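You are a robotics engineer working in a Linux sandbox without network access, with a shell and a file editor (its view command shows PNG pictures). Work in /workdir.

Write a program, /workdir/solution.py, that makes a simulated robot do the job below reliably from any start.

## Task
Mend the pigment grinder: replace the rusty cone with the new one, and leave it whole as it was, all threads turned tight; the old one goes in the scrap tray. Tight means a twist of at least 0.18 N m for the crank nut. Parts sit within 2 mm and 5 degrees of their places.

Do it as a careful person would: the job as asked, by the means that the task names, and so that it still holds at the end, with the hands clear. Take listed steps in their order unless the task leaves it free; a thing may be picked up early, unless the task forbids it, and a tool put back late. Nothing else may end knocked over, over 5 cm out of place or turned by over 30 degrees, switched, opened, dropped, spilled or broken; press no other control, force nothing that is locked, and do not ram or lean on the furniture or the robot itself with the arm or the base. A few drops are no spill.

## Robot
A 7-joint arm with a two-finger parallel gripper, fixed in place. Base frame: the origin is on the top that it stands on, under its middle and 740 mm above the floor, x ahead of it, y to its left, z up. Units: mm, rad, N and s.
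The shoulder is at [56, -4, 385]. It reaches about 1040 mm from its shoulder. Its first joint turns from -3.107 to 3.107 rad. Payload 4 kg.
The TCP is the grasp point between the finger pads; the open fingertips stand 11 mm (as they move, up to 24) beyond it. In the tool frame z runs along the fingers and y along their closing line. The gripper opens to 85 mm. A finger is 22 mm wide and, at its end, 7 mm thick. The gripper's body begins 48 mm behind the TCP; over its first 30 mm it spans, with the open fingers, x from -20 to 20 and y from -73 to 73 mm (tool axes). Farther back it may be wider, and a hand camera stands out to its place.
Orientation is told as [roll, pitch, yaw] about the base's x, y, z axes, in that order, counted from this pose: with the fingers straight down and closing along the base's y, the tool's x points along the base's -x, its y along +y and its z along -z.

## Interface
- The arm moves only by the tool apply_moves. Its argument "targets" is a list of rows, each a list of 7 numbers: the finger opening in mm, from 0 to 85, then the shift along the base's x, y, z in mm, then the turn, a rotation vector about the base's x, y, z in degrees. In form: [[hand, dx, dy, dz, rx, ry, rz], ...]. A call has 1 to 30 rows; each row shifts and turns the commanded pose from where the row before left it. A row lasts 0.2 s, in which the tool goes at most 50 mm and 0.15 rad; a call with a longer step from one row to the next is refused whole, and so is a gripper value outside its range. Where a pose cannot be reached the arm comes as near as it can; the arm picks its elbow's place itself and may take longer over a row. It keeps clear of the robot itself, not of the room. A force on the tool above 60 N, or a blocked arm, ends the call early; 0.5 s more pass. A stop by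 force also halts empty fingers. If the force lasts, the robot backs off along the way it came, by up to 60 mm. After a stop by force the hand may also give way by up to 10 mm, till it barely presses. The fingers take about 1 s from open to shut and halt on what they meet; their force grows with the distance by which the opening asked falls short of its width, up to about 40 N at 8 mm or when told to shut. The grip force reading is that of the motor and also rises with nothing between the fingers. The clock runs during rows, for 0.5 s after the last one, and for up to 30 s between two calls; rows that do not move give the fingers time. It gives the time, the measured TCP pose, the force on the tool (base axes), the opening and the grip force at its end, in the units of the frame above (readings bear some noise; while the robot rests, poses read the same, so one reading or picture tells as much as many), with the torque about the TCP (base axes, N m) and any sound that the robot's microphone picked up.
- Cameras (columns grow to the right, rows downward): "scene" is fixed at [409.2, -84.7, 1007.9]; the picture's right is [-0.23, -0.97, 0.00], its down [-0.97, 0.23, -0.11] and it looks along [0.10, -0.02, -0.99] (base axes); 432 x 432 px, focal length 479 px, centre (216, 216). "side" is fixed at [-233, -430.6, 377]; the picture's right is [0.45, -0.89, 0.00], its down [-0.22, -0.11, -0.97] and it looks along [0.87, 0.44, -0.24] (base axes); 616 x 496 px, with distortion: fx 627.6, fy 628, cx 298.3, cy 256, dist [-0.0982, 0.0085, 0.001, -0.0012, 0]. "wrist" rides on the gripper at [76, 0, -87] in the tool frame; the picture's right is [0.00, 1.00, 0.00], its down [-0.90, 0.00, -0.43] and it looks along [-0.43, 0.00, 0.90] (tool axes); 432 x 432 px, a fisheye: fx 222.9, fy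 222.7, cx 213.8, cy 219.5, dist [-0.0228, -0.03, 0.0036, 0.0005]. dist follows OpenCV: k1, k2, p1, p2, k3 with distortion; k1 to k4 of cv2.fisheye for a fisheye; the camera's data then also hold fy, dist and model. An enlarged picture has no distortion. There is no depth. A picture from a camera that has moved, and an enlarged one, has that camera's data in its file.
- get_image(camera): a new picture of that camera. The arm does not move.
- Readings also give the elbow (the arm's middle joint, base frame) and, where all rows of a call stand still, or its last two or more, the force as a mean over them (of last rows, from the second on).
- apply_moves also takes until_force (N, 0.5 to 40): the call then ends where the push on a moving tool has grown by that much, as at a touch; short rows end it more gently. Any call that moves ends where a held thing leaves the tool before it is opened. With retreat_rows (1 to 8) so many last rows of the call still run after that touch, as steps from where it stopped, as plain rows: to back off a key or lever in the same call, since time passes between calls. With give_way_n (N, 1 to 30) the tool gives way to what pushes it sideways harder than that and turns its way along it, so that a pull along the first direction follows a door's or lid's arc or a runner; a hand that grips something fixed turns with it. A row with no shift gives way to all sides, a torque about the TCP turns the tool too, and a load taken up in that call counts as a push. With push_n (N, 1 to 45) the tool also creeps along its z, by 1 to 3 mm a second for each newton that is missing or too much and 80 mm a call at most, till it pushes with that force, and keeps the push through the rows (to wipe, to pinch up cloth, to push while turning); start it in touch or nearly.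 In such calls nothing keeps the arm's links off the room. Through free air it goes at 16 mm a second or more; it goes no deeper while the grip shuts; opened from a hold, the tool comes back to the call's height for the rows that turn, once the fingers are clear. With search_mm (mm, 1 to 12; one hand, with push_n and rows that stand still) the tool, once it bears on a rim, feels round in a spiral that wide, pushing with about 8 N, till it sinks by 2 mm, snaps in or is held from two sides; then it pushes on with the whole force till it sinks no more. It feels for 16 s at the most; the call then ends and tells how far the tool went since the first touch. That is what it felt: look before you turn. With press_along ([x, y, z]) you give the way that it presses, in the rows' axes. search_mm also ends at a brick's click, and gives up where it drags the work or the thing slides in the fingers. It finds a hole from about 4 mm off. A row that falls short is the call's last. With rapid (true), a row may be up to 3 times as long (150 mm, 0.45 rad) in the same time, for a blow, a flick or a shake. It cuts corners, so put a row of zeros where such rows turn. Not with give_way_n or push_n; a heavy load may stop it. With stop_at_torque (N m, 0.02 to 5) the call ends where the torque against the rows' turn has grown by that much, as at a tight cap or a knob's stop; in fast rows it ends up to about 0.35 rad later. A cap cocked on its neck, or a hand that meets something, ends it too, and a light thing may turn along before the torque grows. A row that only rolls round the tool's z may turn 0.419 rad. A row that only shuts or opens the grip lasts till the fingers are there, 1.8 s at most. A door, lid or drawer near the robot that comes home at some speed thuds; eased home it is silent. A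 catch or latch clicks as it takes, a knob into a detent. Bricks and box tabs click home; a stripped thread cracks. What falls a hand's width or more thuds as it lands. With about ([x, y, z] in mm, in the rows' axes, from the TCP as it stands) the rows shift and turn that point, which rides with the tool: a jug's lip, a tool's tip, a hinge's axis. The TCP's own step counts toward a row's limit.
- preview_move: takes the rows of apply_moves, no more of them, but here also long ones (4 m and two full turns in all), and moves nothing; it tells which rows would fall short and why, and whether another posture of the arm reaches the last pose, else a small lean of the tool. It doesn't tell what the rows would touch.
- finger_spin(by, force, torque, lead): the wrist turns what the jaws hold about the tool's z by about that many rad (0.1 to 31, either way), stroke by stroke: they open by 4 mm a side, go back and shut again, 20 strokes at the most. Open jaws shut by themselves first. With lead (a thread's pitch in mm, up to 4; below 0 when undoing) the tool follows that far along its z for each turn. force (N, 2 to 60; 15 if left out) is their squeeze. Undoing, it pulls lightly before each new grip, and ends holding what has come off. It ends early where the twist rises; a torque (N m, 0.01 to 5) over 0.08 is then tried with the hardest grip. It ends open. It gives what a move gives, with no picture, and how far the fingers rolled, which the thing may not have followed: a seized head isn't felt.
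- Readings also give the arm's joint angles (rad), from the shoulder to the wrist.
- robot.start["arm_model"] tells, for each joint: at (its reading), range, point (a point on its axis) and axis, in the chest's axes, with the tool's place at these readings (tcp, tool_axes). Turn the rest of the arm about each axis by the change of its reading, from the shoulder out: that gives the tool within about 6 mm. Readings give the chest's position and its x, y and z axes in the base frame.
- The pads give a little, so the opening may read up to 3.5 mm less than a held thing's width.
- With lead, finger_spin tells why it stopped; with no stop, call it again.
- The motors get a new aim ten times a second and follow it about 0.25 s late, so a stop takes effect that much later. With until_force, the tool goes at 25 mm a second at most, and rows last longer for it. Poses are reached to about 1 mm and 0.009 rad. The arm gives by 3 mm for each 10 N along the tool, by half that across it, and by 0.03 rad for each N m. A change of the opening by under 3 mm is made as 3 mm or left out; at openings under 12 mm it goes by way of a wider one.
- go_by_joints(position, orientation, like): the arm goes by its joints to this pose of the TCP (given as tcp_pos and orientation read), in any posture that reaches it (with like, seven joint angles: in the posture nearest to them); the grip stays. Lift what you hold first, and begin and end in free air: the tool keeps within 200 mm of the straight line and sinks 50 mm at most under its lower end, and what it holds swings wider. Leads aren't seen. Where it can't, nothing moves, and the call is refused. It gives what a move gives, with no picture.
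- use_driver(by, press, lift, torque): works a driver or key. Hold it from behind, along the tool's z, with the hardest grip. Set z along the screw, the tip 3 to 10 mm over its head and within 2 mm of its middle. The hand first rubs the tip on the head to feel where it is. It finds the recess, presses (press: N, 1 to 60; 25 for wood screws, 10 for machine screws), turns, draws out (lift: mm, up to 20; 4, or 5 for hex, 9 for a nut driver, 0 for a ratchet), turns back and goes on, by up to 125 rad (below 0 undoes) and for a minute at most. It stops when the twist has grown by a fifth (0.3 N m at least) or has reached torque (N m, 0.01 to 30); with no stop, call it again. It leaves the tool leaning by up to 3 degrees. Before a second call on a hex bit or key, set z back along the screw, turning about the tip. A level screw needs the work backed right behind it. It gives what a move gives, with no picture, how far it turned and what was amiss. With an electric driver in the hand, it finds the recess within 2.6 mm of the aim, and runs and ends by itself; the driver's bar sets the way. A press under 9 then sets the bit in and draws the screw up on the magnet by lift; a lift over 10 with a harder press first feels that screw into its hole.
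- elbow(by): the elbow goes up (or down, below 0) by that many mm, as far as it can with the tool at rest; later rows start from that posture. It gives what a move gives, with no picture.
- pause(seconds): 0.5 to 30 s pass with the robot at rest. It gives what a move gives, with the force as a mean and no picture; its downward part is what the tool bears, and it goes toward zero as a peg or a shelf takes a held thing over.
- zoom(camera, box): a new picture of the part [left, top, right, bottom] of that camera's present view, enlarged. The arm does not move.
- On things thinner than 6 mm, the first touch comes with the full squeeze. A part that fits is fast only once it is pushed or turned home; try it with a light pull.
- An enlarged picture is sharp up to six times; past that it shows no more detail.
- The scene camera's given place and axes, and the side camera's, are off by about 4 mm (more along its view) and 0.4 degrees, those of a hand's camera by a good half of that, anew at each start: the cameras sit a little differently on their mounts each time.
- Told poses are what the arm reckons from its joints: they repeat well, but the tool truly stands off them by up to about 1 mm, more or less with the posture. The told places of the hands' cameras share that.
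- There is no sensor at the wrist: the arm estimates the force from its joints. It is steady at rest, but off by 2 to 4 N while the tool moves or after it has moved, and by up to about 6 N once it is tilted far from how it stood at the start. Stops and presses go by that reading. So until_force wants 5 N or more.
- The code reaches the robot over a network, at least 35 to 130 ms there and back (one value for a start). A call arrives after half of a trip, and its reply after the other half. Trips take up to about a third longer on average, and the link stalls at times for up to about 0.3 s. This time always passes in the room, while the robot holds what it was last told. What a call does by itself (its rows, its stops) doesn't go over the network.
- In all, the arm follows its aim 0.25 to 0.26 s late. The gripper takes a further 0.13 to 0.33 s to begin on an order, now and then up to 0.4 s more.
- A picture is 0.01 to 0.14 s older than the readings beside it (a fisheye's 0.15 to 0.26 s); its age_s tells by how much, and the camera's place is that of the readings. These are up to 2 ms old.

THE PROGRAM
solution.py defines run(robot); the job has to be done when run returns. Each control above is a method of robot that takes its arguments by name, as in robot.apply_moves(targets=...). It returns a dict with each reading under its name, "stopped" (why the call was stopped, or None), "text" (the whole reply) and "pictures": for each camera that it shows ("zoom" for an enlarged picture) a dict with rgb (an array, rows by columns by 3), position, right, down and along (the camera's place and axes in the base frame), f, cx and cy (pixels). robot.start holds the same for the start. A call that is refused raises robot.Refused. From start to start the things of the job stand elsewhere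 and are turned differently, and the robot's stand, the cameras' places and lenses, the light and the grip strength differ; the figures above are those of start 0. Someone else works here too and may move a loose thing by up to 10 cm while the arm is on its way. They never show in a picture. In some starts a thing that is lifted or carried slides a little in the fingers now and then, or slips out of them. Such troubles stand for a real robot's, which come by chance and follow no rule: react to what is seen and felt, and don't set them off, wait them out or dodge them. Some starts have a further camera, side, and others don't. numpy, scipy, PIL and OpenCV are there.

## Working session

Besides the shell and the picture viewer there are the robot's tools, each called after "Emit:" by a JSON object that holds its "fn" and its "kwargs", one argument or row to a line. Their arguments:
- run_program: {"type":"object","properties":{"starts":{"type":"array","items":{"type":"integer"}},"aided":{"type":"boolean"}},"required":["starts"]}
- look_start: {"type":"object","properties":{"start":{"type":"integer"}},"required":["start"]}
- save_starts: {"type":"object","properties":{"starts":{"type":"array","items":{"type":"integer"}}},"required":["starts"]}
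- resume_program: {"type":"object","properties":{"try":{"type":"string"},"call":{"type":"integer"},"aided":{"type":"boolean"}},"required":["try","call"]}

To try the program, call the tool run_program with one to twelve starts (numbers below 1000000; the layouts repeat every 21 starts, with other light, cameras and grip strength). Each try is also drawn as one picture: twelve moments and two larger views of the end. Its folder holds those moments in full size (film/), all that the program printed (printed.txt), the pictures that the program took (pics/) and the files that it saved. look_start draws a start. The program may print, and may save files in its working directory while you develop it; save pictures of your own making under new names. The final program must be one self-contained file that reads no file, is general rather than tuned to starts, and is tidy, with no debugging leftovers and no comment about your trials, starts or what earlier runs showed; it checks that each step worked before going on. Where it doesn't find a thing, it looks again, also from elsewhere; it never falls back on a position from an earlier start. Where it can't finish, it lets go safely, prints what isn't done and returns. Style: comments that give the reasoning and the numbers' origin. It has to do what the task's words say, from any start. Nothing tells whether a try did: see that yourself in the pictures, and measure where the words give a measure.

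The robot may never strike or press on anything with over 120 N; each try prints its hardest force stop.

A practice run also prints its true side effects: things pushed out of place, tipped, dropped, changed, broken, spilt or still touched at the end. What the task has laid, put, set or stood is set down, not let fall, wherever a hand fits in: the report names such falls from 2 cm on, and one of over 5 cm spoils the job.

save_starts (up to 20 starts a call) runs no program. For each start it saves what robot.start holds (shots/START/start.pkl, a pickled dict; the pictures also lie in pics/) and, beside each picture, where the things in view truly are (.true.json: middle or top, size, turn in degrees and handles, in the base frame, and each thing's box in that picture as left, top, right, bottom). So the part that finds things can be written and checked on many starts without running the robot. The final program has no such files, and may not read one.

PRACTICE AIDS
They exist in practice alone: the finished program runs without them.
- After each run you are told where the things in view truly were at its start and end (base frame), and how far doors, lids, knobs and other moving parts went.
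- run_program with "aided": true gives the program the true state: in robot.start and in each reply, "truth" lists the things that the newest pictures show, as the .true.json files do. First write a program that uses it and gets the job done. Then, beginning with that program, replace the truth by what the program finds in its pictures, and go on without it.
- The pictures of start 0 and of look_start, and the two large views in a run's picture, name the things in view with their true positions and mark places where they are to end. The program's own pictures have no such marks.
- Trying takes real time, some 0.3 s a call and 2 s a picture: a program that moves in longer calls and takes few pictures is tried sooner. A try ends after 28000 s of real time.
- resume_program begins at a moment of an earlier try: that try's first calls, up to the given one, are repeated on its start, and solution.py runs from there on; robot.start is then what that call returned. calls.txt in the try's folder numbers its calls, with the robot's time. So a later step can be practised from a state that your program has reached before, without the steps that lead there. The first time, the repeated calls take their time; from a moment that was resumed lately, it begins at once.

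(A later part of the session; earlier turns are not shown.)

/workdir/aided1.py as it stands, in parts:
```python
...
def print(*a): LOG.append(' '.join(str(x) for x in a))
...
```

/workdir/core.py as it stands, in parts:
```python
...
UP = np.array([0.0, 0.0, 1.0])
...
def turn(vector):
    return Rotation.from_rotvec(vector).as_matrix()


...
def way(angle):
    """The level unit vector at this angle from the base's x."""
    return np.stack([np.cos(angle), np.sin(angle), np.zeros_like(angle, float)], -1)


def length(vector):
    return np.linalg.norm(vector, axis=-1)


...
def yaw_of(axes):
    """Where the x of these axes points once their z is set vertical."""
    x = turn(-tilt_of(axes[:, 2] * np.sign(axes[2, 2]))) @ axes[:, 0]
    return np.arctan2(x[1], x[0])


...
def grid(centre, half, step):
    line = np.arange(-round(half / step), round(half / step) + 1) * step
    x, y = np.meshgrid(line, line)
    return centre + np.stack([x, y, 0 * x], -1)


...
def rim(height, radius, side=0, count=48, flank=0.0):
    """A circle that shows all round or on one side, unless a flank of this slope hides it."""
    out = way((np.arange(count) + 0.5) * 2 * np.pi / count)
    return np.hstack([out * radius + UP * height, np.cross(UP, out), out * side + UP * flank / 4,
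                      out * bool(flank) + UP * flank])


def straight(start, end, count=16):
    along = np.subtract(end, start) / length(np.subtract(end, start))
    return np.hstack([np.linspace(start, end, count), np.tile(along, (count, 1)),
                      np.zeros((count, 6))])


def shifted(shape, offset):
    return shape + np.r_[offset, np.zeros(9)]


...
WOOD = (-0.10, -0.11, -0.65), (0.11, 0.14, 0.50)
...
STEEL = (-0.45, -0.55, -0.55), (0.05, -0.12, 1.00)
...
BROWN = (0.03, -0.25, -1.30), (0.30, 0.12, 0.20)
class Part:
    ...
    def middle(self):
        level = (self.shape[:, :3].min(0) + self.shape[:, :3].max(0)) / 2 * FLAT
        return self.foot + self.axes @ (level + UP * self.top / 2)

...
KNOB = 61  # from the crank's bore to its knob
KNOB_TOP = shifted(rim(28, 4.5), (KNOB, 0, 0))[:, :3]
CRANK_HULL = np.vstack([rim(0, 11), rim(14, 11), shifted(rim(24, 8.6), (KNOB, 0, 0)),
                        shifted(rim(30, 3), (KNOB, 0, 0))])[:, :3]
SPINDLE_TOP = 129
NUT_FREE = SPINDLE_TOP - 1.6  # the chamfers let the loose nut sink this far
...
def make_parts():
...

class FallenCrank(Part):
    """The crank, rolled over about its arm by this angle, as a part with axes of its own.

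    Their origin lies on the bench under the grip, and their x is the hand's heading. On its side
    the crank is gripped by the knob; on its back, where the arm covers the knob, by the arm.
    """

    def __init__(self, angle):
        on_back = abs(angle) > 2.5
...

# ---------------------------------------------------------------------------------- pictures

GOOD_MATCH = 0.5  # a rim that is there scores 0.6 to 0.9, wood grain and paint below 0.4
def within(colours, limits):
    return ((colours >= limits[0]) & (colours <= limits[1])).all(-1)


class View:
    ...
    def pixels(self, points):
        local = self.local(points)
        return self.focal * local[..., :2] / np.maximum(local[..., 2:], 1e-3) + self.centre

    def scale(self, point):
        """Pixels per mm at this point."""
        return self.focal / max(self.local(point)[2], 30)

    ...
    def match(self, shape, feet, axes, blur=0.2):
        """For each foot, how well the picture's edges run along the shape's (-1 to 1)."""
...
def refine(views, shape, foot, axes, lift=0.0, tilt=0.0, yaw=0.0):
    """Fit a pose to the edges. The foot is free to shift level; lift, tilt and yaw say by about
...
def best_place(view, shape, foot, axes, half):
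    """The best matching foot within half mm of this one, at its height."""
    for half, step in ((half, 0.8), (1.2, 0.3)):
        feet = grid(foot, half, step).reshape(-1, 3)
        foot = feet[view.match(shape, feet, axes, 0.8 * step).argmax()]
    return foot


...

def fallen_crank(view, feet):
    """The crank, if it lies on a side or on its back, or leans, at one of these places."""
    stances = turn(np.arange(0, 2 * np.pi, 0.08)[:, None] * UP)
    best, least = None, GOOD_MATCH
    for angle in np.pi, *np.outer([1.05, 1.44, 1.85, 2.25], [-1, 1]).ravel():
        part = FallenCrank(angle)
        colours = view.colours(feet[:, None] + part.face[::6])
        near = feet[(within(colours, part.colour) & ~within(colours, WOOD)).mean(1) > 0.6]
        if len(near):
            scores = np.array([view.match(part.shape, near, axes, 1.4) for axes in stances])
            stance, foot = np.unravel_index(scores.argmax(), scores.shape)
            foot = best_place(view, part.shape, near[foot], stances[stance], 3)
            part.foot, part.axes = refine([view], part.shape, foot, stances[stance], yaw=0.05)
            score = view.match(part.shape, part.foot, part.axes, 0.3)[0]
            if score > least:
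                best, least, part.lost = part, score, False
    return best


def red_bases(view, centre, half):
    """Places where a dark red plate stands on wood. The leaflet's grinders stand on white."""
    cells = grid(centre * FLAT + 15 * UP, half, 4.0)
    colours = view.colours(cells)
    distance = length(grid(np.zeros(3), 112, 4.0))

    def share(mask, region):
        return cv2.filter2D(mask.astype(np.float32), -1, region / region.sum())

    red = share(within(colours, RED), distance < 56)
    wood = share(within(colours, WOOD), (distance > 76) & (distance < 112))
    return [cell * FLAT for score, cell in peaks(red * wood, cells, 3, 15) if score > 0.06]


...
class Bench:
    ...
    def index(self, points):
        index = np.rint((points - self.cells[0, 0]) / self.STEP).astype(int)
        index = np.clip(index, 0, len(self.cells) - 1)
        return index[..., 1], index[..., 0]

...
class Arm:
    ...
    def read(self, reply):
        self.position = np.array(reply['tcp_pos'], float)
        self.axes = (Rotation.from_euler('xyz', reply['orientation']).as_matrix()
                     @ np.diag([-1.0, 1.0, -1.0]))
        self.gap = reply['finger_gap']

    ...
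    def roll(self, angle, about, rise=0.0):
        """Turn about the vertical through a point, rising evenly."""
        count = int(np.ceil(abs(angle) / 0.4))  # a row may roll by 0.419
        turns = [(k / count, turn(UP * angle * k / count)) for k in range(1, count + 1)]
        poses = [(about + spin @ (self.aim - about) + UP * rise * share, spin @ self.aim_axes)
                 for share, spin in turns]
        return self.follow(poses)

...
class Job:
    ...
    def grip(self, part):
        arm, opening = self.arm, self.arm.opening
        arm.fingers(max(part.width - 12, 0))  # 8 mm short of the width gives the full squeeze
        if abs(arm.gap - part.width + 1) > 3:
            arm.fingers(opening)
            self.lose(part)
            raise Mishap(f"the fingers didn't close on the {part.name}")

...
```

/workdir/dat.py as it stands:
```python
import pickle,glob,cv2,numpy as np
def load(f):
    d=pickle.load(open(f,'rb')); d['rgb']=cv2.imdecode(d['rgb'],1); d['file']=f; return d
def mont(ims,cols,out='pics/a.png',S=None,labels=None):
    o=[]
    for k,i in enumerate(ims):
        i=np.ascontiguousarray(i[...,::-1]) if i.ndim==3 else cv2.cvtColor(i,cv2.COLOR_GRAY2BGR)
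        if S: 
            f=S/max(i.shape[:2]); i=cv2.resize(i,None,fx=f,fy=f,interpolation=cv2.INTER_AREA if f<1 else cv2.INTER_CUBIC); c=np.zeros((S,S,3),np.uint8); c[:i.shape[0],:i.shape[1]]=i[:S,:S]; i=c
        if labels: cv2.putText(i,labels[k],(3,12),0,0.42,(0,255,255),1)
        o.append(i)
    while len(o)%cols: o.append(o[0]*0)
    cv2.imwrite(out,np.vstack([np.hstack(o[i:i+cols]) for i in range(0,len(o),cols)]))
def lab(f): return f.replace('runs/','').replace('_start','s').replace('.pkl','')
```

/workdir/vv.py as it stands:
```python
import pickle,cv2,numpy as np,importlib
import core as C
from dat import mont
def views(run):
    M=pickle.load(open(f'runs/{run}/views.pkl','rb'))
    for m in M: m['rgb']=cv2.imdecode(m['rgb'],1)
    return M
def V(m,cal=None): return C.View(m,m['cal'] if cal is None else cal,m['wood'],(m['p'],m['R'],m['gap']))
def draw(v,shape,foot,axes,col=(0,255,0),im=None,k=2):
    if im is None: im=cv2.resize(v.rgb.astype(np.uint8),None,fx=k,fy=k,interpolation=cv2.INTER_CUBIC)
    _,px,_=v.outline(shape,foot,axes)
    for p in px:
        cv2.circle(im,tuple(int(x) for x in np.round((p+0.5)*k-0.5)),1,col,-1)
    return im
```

```bash
cd /workdir && grep -B9 -A4 "slipped" runs/039_start69/log.txt | cut -c1-170; grep -h "DROP" runs/017_*/log.txt | awk '{print $3,$4,$5,$6}' | sort | tr '\n' ';'; python - <<'EOF'
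from vv import *
M=views('039_start69'); ks=[k for k,m in enumerate(M) if m['clock']>348][:8]
print(); print([(k,M[k]['tag']) for k in ks], M[-1]['truth']['grinder hopper'])
mont([M[k]['rgb'] for k in ks],4,'pics/a.png',S=400,labels=[str(k) for k in ks])
EOF
```

```text
  334  sight_grinder True v56 0.44 0.50 [305.6 251.5 0.0] err[-1.4 1.5 -0.0]
  339  sight hopper True v57 0.89 [575.9 429.9 0.0] R(0.0,0.0,y-5.5) err[-0.1 0.9 0.0] ttilt 0 tyaw 3.0
  341  .c228 8 until_f=12 (576.90 430.20 73.10) F (-1.40 -1.00 -0.70) tz 0.05 gap 80.50 
  341  sight hopper True v58 0.87 [576.0 429.7 0.0] R(0.0,0.0,y-5.5) err[-0.0 0.7 0.0] ttilt 0 tyaw 3.0
  344  .c230 8 until_f=12 (576.80 430.50 48.40) F (-1.50 -0.70 0.10) tz -0.09 gap 80.50 
  344  sight hopper True v59 0.84 [575.7 429.6 0.0] R(0.0,0.0,y-5.5) err[-0.3 0.6 0.0] ttilt 0 tyaw 3.0
  345  sight hopper True v60 0.80 [575.7 429.6 0.0] R(0.0,0.0,y-5.5) err[-0.3 0.6 0.0] ttilt 0 tyaw 3.0
  345  hold hopper [-1.5 -0.3 47.7] gap 55.40
  348  .c234 6  (577.10 430.50 198.40) F (-2.00 0.10 -0.80) tz -0.13 gap 44.60 stopped in row 6: the held thing left the tool
  348  !! Mishap the hopper slipped out of the fingers
  348 > fit hopper
  348  > find hopper
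  495   .c260 19  (-9.50 250.00 339.80) F (-0.80 -0.20 -1.20) tz -0.10 gap 44.60 out of reach, approached as far as the arm can: row 16 (row 16: the arm would meet the ro
  505   .c262 25  (-9.00 250.20 339.80) F (-0.80 -0.10 -1.20) tz -0.10 gap 44.60 out of reach, approached as far as the arm can: row 1 (row 1: the arm would meet the robo
cover m12:d75 z0 t180;cover m17:d1265 z-740 t180;cover m22:d62 z-7 t24;cover m4:d558 z-740 t0;cover s31:d143 z0 t0;cover s41:d104 z0 t180;cover s58:d71 z-9 t29;crank m7:d168 z0 t0;crank m7:d288 z-745 t84;crank m7:d87 z-17 t166;crank s17:d116 z-16 t167;crank s23:d116 z-5 t84;crank s54:d99 z-5 t84;crank s8:d144 z-17 t166;hoppe m12:d175 z0 t180;hoppe m14:d1130 z-746 t90;hoppe m20:d131 z-6 t90;hoppe m4:d1 z46 t0;hoppe m4:d151 z-4 t160;hoppe m9:d201 z-8 t90;hoppe s35:d2091 z-750 t90;hoppe s9:d0 z46 t0;rusty m1:d123 z-13 t109;rusty m21:d104 z-13 t109;rusty m6:d109 z-13 t109;rusty s34:d118 z-15 t110;rusty s57:d976 z-753 t109;rusty s58:d550 z-740 t0;
[(61, 'find.fit'), (62, 'find.fit'), (63, 'find.fit'), (64, 'find.fit'), (65, 'find.fit'), (66, 'find.fit'), (67, 'find.fit'), (68, 'find.fit')] {'name': 'grinder hopper', 'centre': [519.0, 466.0, 28.0], 'size': [56.0, 56.0, 44.0], 'yaw': 59.0, 'tilt': 90, 'foot_top_z': [-11.0, 68.0]}
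```

View /workdir/pics/a.png

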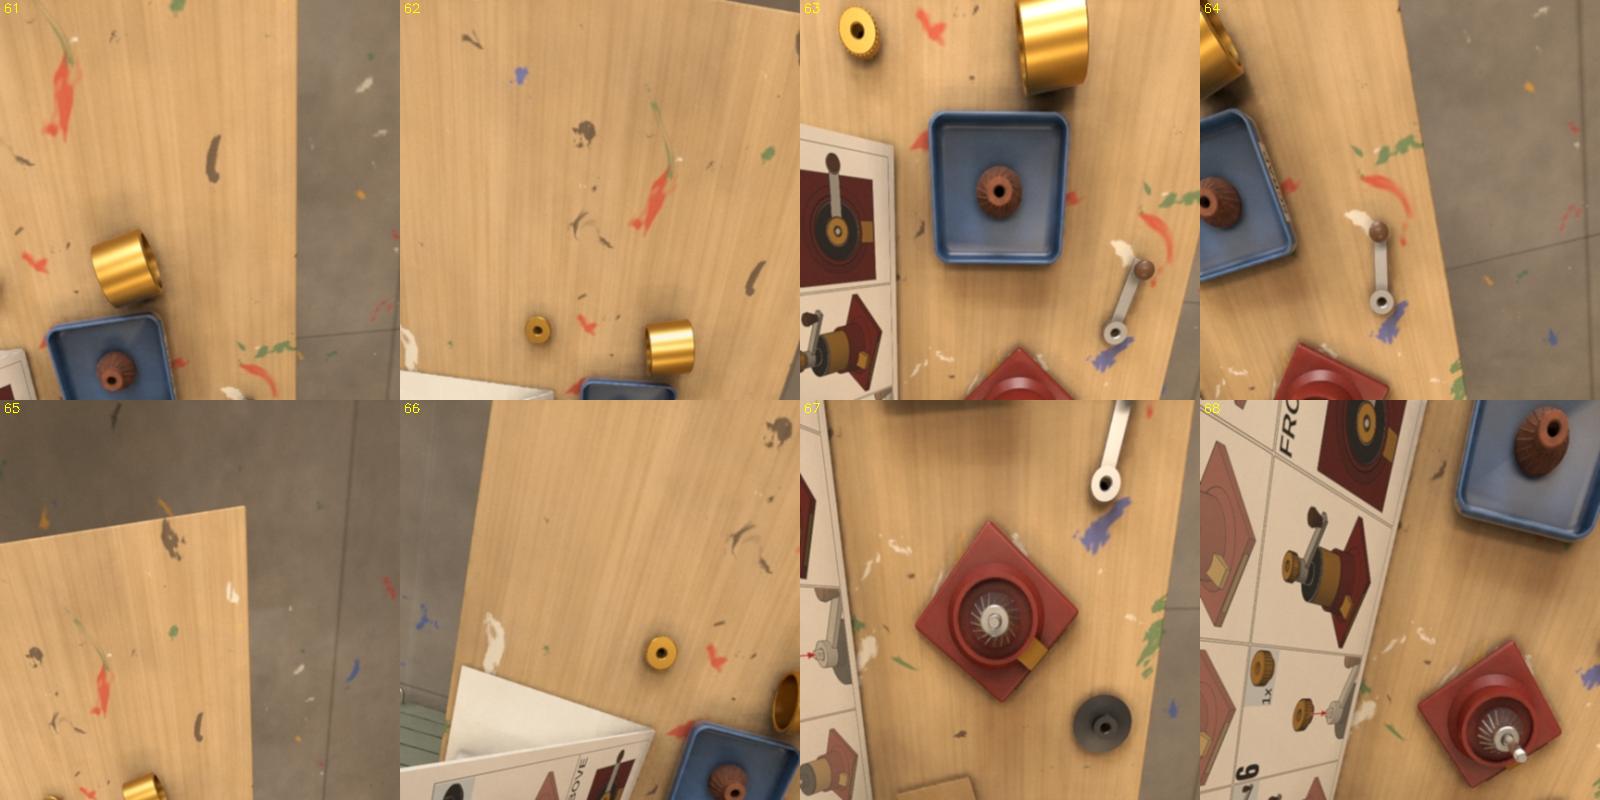

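```bash
cd /workdir && cp core.py core_v6b.py && python - <<'EOF'
s=open('core.py').read()
old=s[s.index("class FallenCrank(Part):"):s.index("# ---------------------------------------------------------------------------------- pictures")]
new='''class Fallen(Part):
    """A part that has rolled over about its x, as a part with axes of its own.

    Their origin lies on the bench under the grip, and their x is the hand's heading. The vectors
    given are in the part's first axes: its edges as seen from above, its outermost points, the
    vertical, the heading and the grip. A roll about that x, or a push sideways, tips it back.
    """

    def __init__(self, name, colour, edges, hull, up, front, grip, width, roll=0.0, push=0.0):
        left = np.cross(up, front)
        axes = np.column_stack([np.cross(left, up), left, up])
        axes /= length(axes.T)
        hull = (np.vstack(hull)[:, :3] - grip) @ axes
        height = -hull[:, 2].min()
        rows = shifted(np.vstack(edges), np.negative(grip)).reshape(-1, 4, 3) @ axes
        shape = shifted(rows.reshape(-1, 12), UP * height)
        pinch = max(height - 7, 6.5)  # the fingers end 5 mm lower
        super().__init__(name, [shape], colour, (height, 3), 2 * height, width / 2, pinch, width, 0)
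        self.opening = width + 14
        self.lever = shape  # every edge tells its direction
        self.hull, self.roll, self.push = hull + UP * height, roll * axes[0], push


def end_edges(height, radius, outwards, up):
    """The rim of an end face: all of it if that faces up, else its upper half."""
    edge = rim(height, radius, count=24)
    return edge[(edge[:, 1] * up[1] > 0.27 * radius) | (up[2] * outwards > 0.3)]


def fallen_crank(angle):
    """On its side the crank is held by the knob. On its back, where the arm covers that, by the
    arm; it would then roll on to a leaning finger, so it is pushed over."""
    on_back, side = abs(angle) > 2.5, np.sign(angle)
    up = [0.24 if on_back else -0.08, np.sin(angle), np.cos(angle)]  # hub and knob both bear
    knob = [shifted(rim(height, radius), (KNOB, 0, 0)) for height, radius in ((24, 8.6), (30, 3))]
    hull = [rim(0, 11), rim(14, 11), *knob]
    edges = [end_edges(0, 11, -1, up), end_edges(14, 11, 1, up)]
    edges += [straight((14, 5.5 * side * y, z), (66, 5.5 * side * y, z), 20)
              for y, z in ((1, 0), (-1, 0) if on_back else (1, 5))]
    if on_back:
        edges += [rim(0, 5.3, count=12), straight((67, -4, 0), (67, 4, 0), 6)]
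        return Fallen('crank', STEEL, edges, hull, up, way(0.0), (32, 0, 2.5), 11, push=27)
    edges.append(straight((KNOB - 3, 0, 30), (KNOB + 3, 0, 30), 4))
    for x in (-1, 1):
        edges += [straight((11 * x, 0, 6), (11 * x, 0, 13), 5),
                  straight((KNOB + 5 * x, 0, 11), (KNOB + 8.2 * x, 0, 21), 8)]
    return Fallen('crank', BROWN, edges, hull, up, UP, (KNOB, 0, 23), 17, roll=0.8 * side)


def fallen_round(part, shoulder, top_radius, grip, roll):
    """A part on its flank, which runs straight up to the shoulder and tapers from there."""
    up = [0, part.top - shoulder, top_radius - part.radius]
    up /= length(up)
    hull = [rim(0, part.radius), rim(shoulder, part.radius), rim(part.top, top_radius)]
    edges = [end_edges(0, part.radius, -1, up), end_edges(part.top, top_radius, 1, up)]
    edges += [straight((part.radius * x, 0, shoulder + 1), (top_radius * x, 0, part.top - 1), 12)
              for x in (-1, 1)]
    return Fallen(part.name, part.colour, edges, hull, up, UP, (0, 0, grip), 2 * part.radius, roll)


def fallen_poses(part):
    """How else a part may lie. Each roll takes its weight some 10 degrees past the balance."""
    if part.name == 'crank':  # 1.44 is its side; the others are leaning on something
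        angles = np.outer([1.05, 1.44, 1.85, 2.25], [-1, 1]).ravel()
        return [fallen_crank(angle) for angle in (np.pi, *angles)]
    if part.name == 'hopper':
        return [fallen_round(part, 0, 28, 22, 0.85)]
    return [fallen_round(part, 8, 10.4, 6, 1.1)] if 'cone' in part.name else []


'''
s=s.replace(old,new)
s=s.replace('''CRANK_HULL = np.vstack([rim(0, 11), rim(14, 11), shifted(rim(24, 8.6), (KNOB, 0, 0)),
                        shifted(rim(30, 3), (KNOB, 0, 0))])[:, :3]
''','')
old=s[s.index("def fallen_crank(view, feet):"):s.index("def red_bases(")]
new='''def find_fallen(view, part, feet):
    """The part as it lies, if it lies at one of these places."""
    stances = turn(np.arange(0, 2 * np.pi, 0.08)[:, None] * UP)
    best, least = None, GOOD_MATCH
    for pose in fallen_poses(part):
        colours = view.colours(feet[:, None] + pose.face[::6])
        near = feet[(within(colours, pose.colour) & ~within(colours, WOOD)).mean(1) > 0.6]
        if len(near):
            scores = np.array([view.match(pose.shape, near, axes, 1.4) for axes in stances])
            stance, foot = np.unravel_index(scores.argmax(), scores.shape)
            foot = best_place(view, pose.shape, near[foot], stances[stance], 3)
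            pose.foot, pose.axes = refine([view], pose.shape, foot, stances[stance], yaw=0.05)
            score = view.match(pose.shape, pose.foot, pose.axes, 0.3)[0]
            if score > least:
                best, least = pose, score
    return best


'''
s=s.replace(old,new)
open('core.py','w').write(s)
EOF
cat > q9.py <<'EOF'
from vv import *
import time,json,glob,re
import core_v6b as O
P={p.name:p for p in C.make_parts()}
for a in (np.pi,1.44,-1.44): print('roll old/new',O.FallenCrank(a).roll.round(2),C.fallen_crank(a).roll.round(2))
for n in ('crank','hopper','rusty cone'):
    p=C.fallen_poses(P[n])[-5 if n=='crank' else 0]; print(n,'axis after roll',(C.turn(p.roll)@[1,0,0]).round(2),'pinch',p.pinch)
C.GOOD_MATCH=0.2
ims=[];labs=[]
def test(name,part,v,pt,half,step,t):
    p=C.find_fallen(v,P[part],C.grid(pt*C.FLAT,half,step).reshape(-1,3))
    if p is None: print(name,'none'); ims.append(v.rgb.astype(np.uint8)); labs.append(name); return
    print(name,'%.2f'%v.match(p.shape,p.foot,p.axes,0.3)[0],p.foot.round(1),round(np.degrees(C.yaw_of(p.axes))),t['centre'],t['tilt'])
    ims.append(draw(v,p.shape,p.foot,p.axes,k=1)); labs.append(name); return p
for f in sorted(glob.glob('runs/017_*')):
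    M=views(f[5:])
    for k,m in enumerate(M):
        for part,tn in (('hopper','grinder hopper'),('rusty cone','rusty cone')):
            t=m['truth'].get(tn)
            if t and 80<t['tilt']<115 and t['centre'][2]>0 and C.length(m['point']*C.FLAT-np.array(t['centre'])*C.FLAT)<3 and m['p'][2]>300:
                test(f'{f[9:]} {part}',part,V(m),m['point'],135,2.5,t)
M=views('039_start69')
for k in (61,62): test('69 hopper','hopper',V(M[k]),M[k]['point'],135,2.5,M[k]['truth']['grinder hopper'])
mont(ims,5,'pics/q9.png',S=360,labels=labs)
EOF
python q9.py
```

```text
roll old/new [-0. -0. -0.] [0. 0. 0.]
roll old/new [-0.01 -0.8   0.06] [ 0.01  0.8  -0.06]
roll old/new [ 0.01 -0.8  -0.06] [-0.01  0.8   0.06]
crank axis after roll [ 0.7  -0.05 -0.72] pinch 6.5
hopper axis after roll [ 0.66  0.   -0.75] pinch 20.9400498506809
rusty cone axis after roll [ 0.45  0.   -0.89] pinch 12.433788868074508
start0 rusty cone 0.49 [ 362.1 -112.7    0. ] -128 [354.0, -114.0, 16.0] 109
start13 hopper 0.71 [107.8 457.6   0. ] -168 [108.0, 457.0, 28.0] 90
start19 hopper 0.82 [268.3 289.    0. ] -73 [269.0, 289.0, 28.0] 90
start3 rusty cone 0.70 [365.8   9.9   0. ] 26 [375.0, 15.0, 16.0] 109
start5 rusty cone 0.62 [312.8 -18.6   0. ] 113 [308.0, -8.0, 16.0] 109
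start6 rusty cone 0.54 [210.2 184.5   0. ] 135 [203.0, 191.0, 16.0] 110
69 hopper 0.68 [519.2 466.8   0. ] 148 [519.0, 466.0, 28.0] 90
69 hopper 0.52 [518.8 468.8   0. ] -116 [519.0, 466.0, 28.0] 90
```

View /workdir/pics/q9.png

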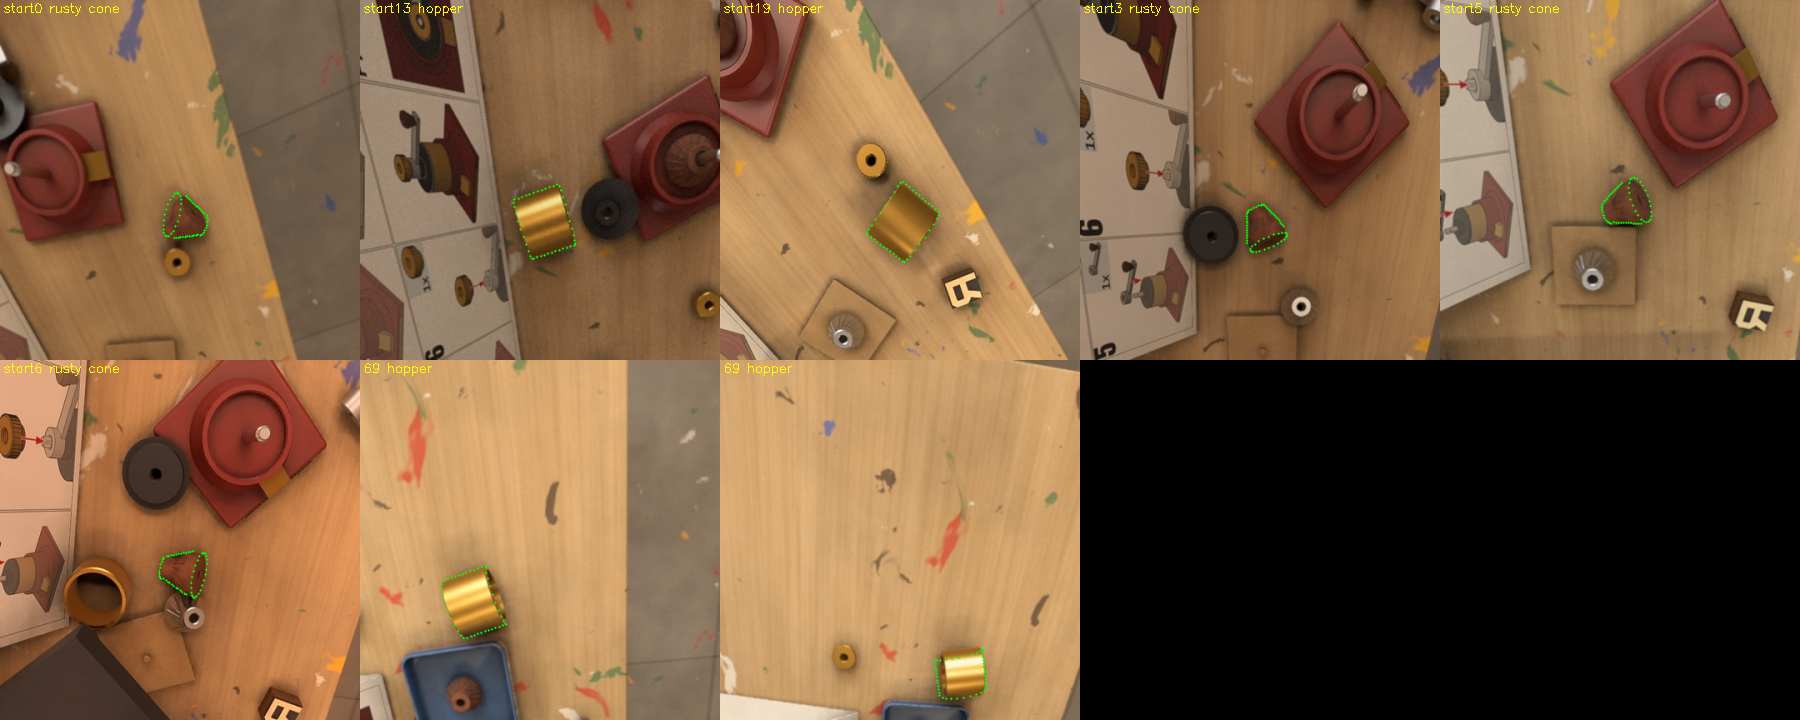

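```bash
cd /workdir && sed -i 's/hull + UP \* height, roll \* axes\[0\], push/hull + UP * height, -roll * axes[0], push/' core.py && cat > q16.py <<'EOF'
from vv import *
import glob
P={p.name:p for p in C.make_parts()}; C.GOOD_MATCH=0.2; ims=[]; labs=[]
for f in ('017_start0','017_start3','017_start5','017_start6'):
    M=views(f)
    for k,m in enumerate(M):
        t=m['truth'].get('rusty cone')
        if t and 80<t['tilt']<115 and t['centre'][2]>0 and C.length(m['point']*C.FLAT-np.array(t['centre'])*C.FLAT)<3:
            v=V(m); p=C.find_fallen(v,P['rusty cone'],C.grid(m['point']*C.FLAT,20,1.).reshape(-1,3))
            if p is None: continue
            sc=v.match(p.shape,p.foot,p.axes,0.3)[0]; print(f,k,round(m['p'][2]),round(sc,2),p.foot.round(1),round(np.degrees(C.yaw_of(p.axes))))
            im=draw(v,p.shape,p.foot,p.axes,k=3); x,y=(v.pixels(p.middle())*3).astype(int); h=int(v.scale(p.foot)*3*34)
            ims.append(im[max(0,y-h):y+h,max(0,x-h):x+h]); labs.append('%.2f'%sc)
mont(ims,6,'pics/a.png',S=320,labels=labs)
EOF
python q16.py
```

```text
017_start0 65 340 0.5 [ 360.5 -123.6    0. ] 109
017_start0 66 185 0.41 [ 356.3 -124.7    0. ] 106
017_start0 67 185 0.4 [ 356.6 -124.9    0. ] 106
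017_start3 48 340 0.7 [365.8   9.9   0. ] 26
017_start3 49 184 0.54 [364.6  10.7   0. ] 25
017_start3 50 184 0.36 [366.4  10.9   0. ] 26
017_start5 45 340 0.62 [312.4 -18.4   0. ] 113
017_start5 46 185 0.4 [299.6  -4.7   0. ] -3
017_start5 47 185 0.44 [312.6 -18.9   0. ] 120
017_start6 60 340 0.56 [209.8 183.9   0. ] 136
017_start6 61 184 0.4 [204.7 192.9   0. ] -107
017_start6 62 184 0.35 [210.  193.7   0. ] -113
```

View /workdir/pics/a.png

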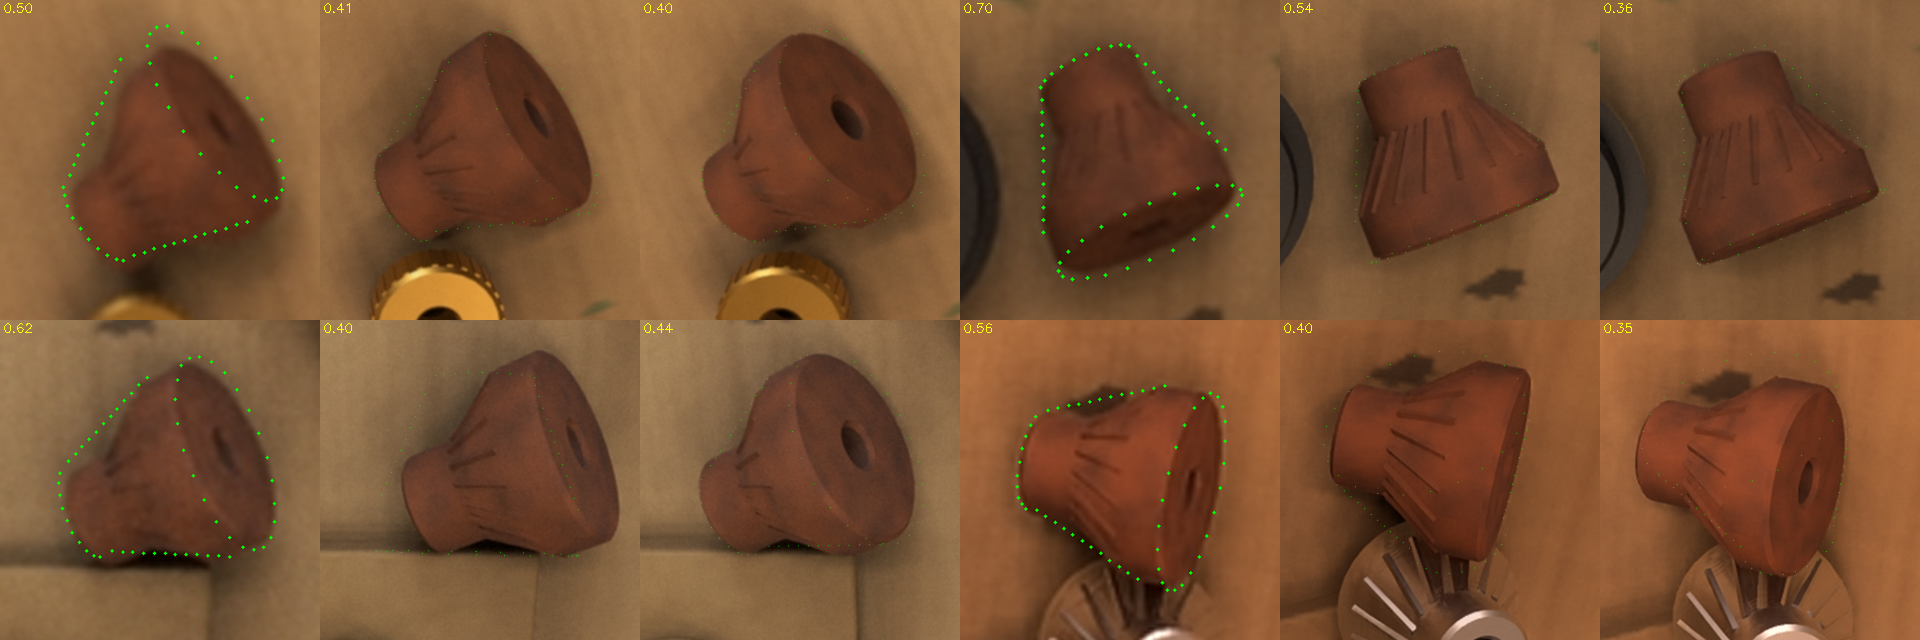

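```bash
cd /workdir && python - <<'EOF'
s=open('core.py').read()
old=s[s.index("def fallen_round("):s.index("# ---------------------------------------------------------------------------------- pictures")]
new='''def fallen_round(part, profile, angle, grip, roll):
    """A round part on its flank, from the heights and radii of that."""
    up = [0, np.sin(angle), np.cos(angle)]
    edges = [end_edges(*profile[0], -1, up), end_edges(*profile[-1], 1, up)]
    edges += [straight((r * x, 0, z + 1), (next_r * x, 0, next_z - 1), int(next_z - z) // 2)
              for (z, r), (next_z, next_r) in zip(profile, profile[1:]) for x in (-1, 1)]
    hull = [rim(*circle) for circle in profile]
    return Fallen(part.name, part.colour, edges, hull, up, UP, (0, 0, grip), 2 * part.radius, roll)


def fallen_poses(part):
    """How else a part may lie. Each roll takes its weight some 10 degrees past the balance."""
    if part.name == 'crank':  # 1.44 is its side; at the other angles it leans on something
        angles = np.outer([1.05, 1.44, 1.85, 2.25], [-1, 1]).ravel()
        return [fallen_crank(angle) for angle in (np.pi, *angles)]
    if part.name == 'hopper':
        return [fallen_round(part, [(0, 28), (44, 28)], np.pi / 2, 22, 0.85)]
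    if 'cone' in part.name:
        return [fallen_round(part, [(0, 19.7), (8, 19.7), (23, 11), (34, 10.7)], 1.9, 5, 1.1)]
    return []


'''
s=s.replace(old,new)
open('core.py','w').write(s)
EOF
sed -i 's/k=3); x,y=(v.pixels(p.middle())\*3).astype(int); h=int(v.scale(p.foot)\*3\*34)/k=(K:=3 if m["p"][2]>300 else 1)); x,y=(v.pixels(p.middle())*K).astype(int); h=int(v.scale(p.foot)*K*34)/' q16.py; python q16.py
```

```text
017_start0 65 340 0.61 [ 357.4 -124.2    0. ] 107
017_start0 66 185 0.48 [ 358.2 -125.2    0. ] 106
017_start0 67 185 0.54 [ 357.7 -125.9    0. ] 108
017_start3 48 340 0.76 [365.5   9.7   0. ] 26
017_start3 49 184 0.62 [364.2   9.8   0. ] 27
017_start3 50 184 0.6 [364.9  10.8   0. ] 26
017_start5 45 340 0.6 [312.3 -18.8   0. ] 118
017_start5 46 185 0.43 [311.7 -20.2   0. ] 114
017_start5 47 185 0.39 [313.5 -19.3   0. ] 114
017_start6 60 340 0.6 [210.9 183.7   0. ] 138
017_start6 61 184 0.29 [207.3 194.7   0. ] -108
017_start6 62 184 0.47 [211.4 183.3   0. ] 137
```

View /workdir/pics/a.png

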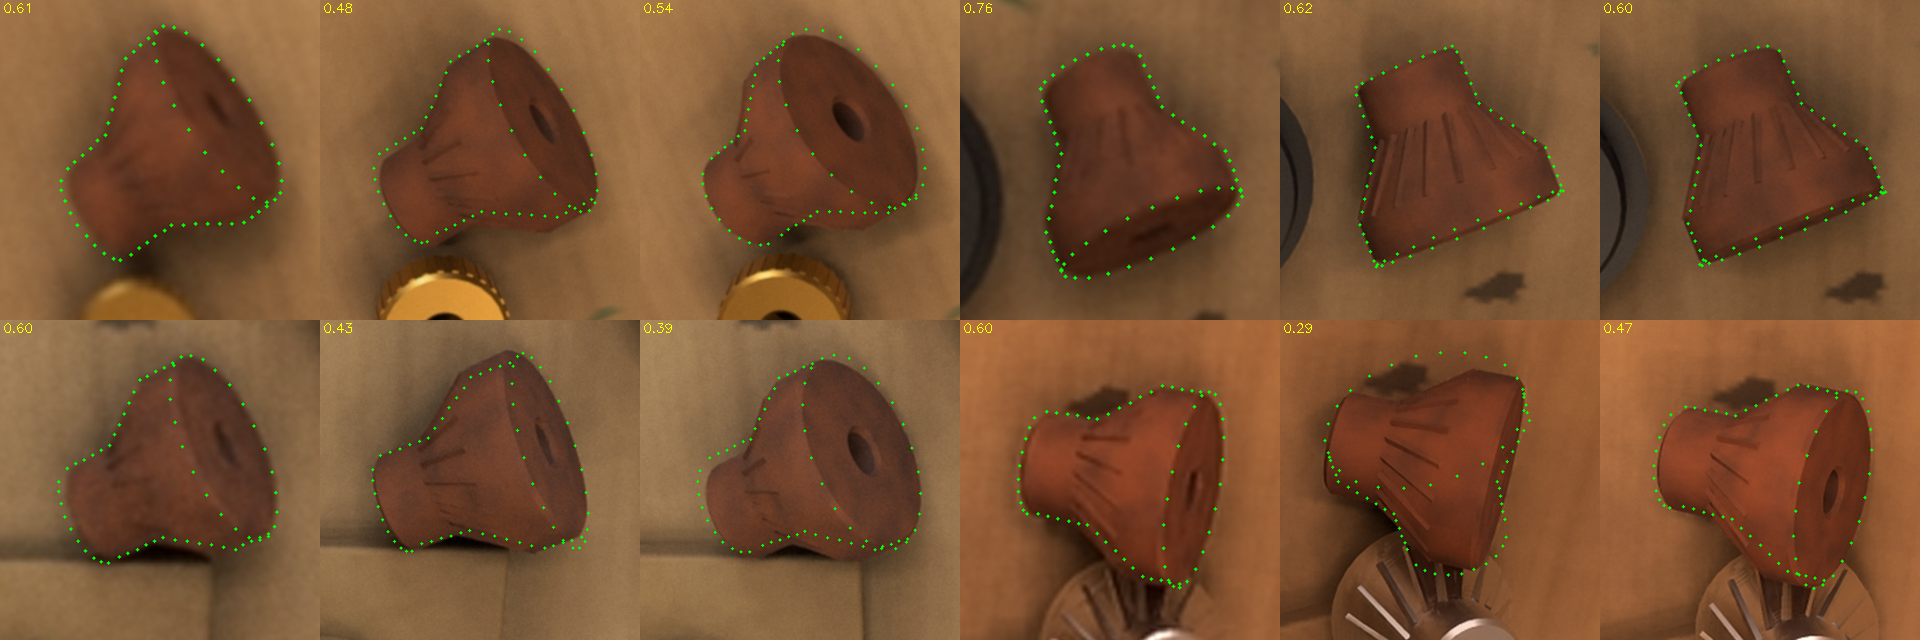

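```bash
cd /workdir; ls -la *.py *.sh; cmp core_v5.py solution.py && echo same; wc -l core.py core_v5.py core_v6b.py
```

```text
-rw-r--r-- 1 agent agent 12491 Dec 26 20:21 aided1.py
-rw-r--r-- 1 agent agent 73684 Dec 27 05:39 core.py
-rw-r--r-- 1 agent agent 55346 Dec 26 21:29 core_v1.py
-rw-r--r-- 1 agent agent 58120 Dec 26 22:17 core_v2.py
-rw-r--r-- 1 agent agent 60614 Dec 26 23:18 core_v3.py
-rw-r--r-- 1 agent agent 63764 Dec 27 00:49 core_v4.py
-rw-r--r-- 1 agent agent 64378 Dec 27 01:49 core_v5.py
-rw-r--r-- 1 agent agent 71255 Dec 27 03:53 core_v6a.py
-rw-r--r-- 1 agent agent 72719 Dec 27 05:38 core_v6b.py
-rw-r--r-- 1 agent agent   841 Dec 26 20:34 dat.py
-rw-r--r-- 1 agent agent 64700 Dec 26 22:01 dev_last.py
-rw-r--r-- 1 agent agent  1363 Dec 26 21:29 e1.py
-rw-r--r-- 1 agent agent  1560 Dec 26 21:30 e2.py
-rw-r--r-- 1 agent agent   894 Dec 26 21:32 e3.py
-rw-r--r-- 1 agent agent  1133 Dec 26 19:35 ex1.py
-rw-r--r-- 1 agent agent  1237 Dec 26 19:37 ex2.py
-rw-r--r-- 1 agent agent   679 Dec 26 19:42 ex3.py
-rw-r--r-- 1 agent agent  2497 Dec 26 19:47 ex4.py
-rw-r--r-- 1 agent agent  2385 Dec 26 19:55 ex5.py
-rw-r--r-- 1 agent agent  1049 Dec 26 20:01 ex6.py
-rw-r--r-- 1 agent agent  1243 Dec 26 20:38 g1.py
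-rw-r--r-- 1 agent agent  2067 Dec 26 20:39 g2.py
-rw-r--r-- 1 agent agent  2978 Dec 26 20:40 g3.py
-rw-r--r-- 1 agent agent  1517 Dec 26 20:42 g4.py
-rw-r--r-- 1 agent agent  2150 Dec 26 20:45 g5.py
-rw-r--r-- 1 agent agent  1895 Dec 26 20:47 g6.py
-rw-r--r-- 1 agent agent   944 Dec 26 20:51 g7.py
-rwxr-xr-x 1 agent agent   306 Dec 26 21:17 lg.sh
-rw-r--r-- 1 agent agent  4113 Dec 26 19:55 lib0.py
-rwxr-xr-x 1 agent agent   172 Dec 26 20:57 mk.sh
-rw-r--r-- 1 agent agent  1729 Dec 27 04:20 mkback.py
-rw-r--r-- 1 agent agent  1020 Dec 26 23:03 mkstate.py
-rw-r--r-- 1 agent agent   226 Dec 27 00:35 mkx.py
-rw-r--r-- 1 agent agent   565 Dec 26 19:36 mont.py
-rw-r--r-- 1 agent agent  1081 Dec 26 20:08 ortho.py
-rwxr-xr-x 1 agent agent    96 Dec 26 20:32 pr.sh
-rw-r--r-- 1 agent agent   476 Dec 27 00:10 q1.py
-rw-r--r-- 1 agent agent   456 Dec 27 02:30 q10.py
-rw-r--r-- 1 agent agent   500 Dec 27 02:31 q11.py
-rw-r--r-- 1 agent agent   371 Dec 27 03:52 q12.py
-rw-r--r-- 1 agent agent   316 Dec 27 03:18 q13.py
-rw-r--r-- 1 agent agent  1293 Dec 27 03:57 q14.py
-rw-r--r-- 1 agent agent   582 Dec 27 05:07 q15.py
-rw-r--r-- 1 agent agent   923 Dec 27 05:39 q16.py
-rw-r--r-- 1 agent agent   805 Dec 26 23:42 q2.py
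-rw-r--r-- 1 agent agent  1690 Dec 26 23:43 q3.py
-rw-r--r-- 1 agent agent  1491 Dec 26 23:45 q4.py
-rw-r--r-- 1 agent agent   604 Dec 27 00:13 q5.py
-rw-r--r-- 1 agent agent   677 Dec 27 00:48 q6.py
-rw-r--r-- 1 agent agent   554 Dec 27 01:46 q7.py
-rw-r--r-- 1 agent agent   744 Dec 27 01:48 q8.py
-rw-r--r-- 1 agent agent  1434 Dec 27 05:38 q9.py
-rw-r--r-- 1 agent agent   568 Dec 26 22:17 sc.py
-rw-r--r-- 1 agent agent   675 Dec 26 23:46 smoke.py
-rw-r--r-- 1 agent agent 64378 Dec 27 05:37 solution.py
-rw-r--r-- 1 agent agent   759 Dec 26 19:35 summ.py
-rw-r--r-- 1 agent agent   424 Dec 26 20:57 t1.py
-rw-r--r-- 1 agent agent  8750 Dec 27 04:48 tail.py
-rw-r--r-- 1 agent agent  4597 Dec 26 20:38 vis.py
-rw-r--r-- 1 agent agent   620 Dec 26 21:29 vv.py
-rw-r--r-- 1 agent agent   390 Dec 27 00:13 x_brk.py
-rw-r--r-- 1 agent agent   573 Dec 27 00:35 x_brk2.py
-rw-r--r-- 1 agent agent  1719 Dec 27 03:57 x_drop.py
-rw-r--r-- 1 agent agent   430 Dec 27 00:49 x_fol.py
-rw-r--r-- 1 agent agent  1094 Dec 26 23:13 x_hop.py
-rw-r--r-- 1 agent agent  1864 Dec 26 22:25 x_tumble.py
same
  1507 core.py
  1333 core_v5.py
  1487 core_v6b.py
  4327 total
```

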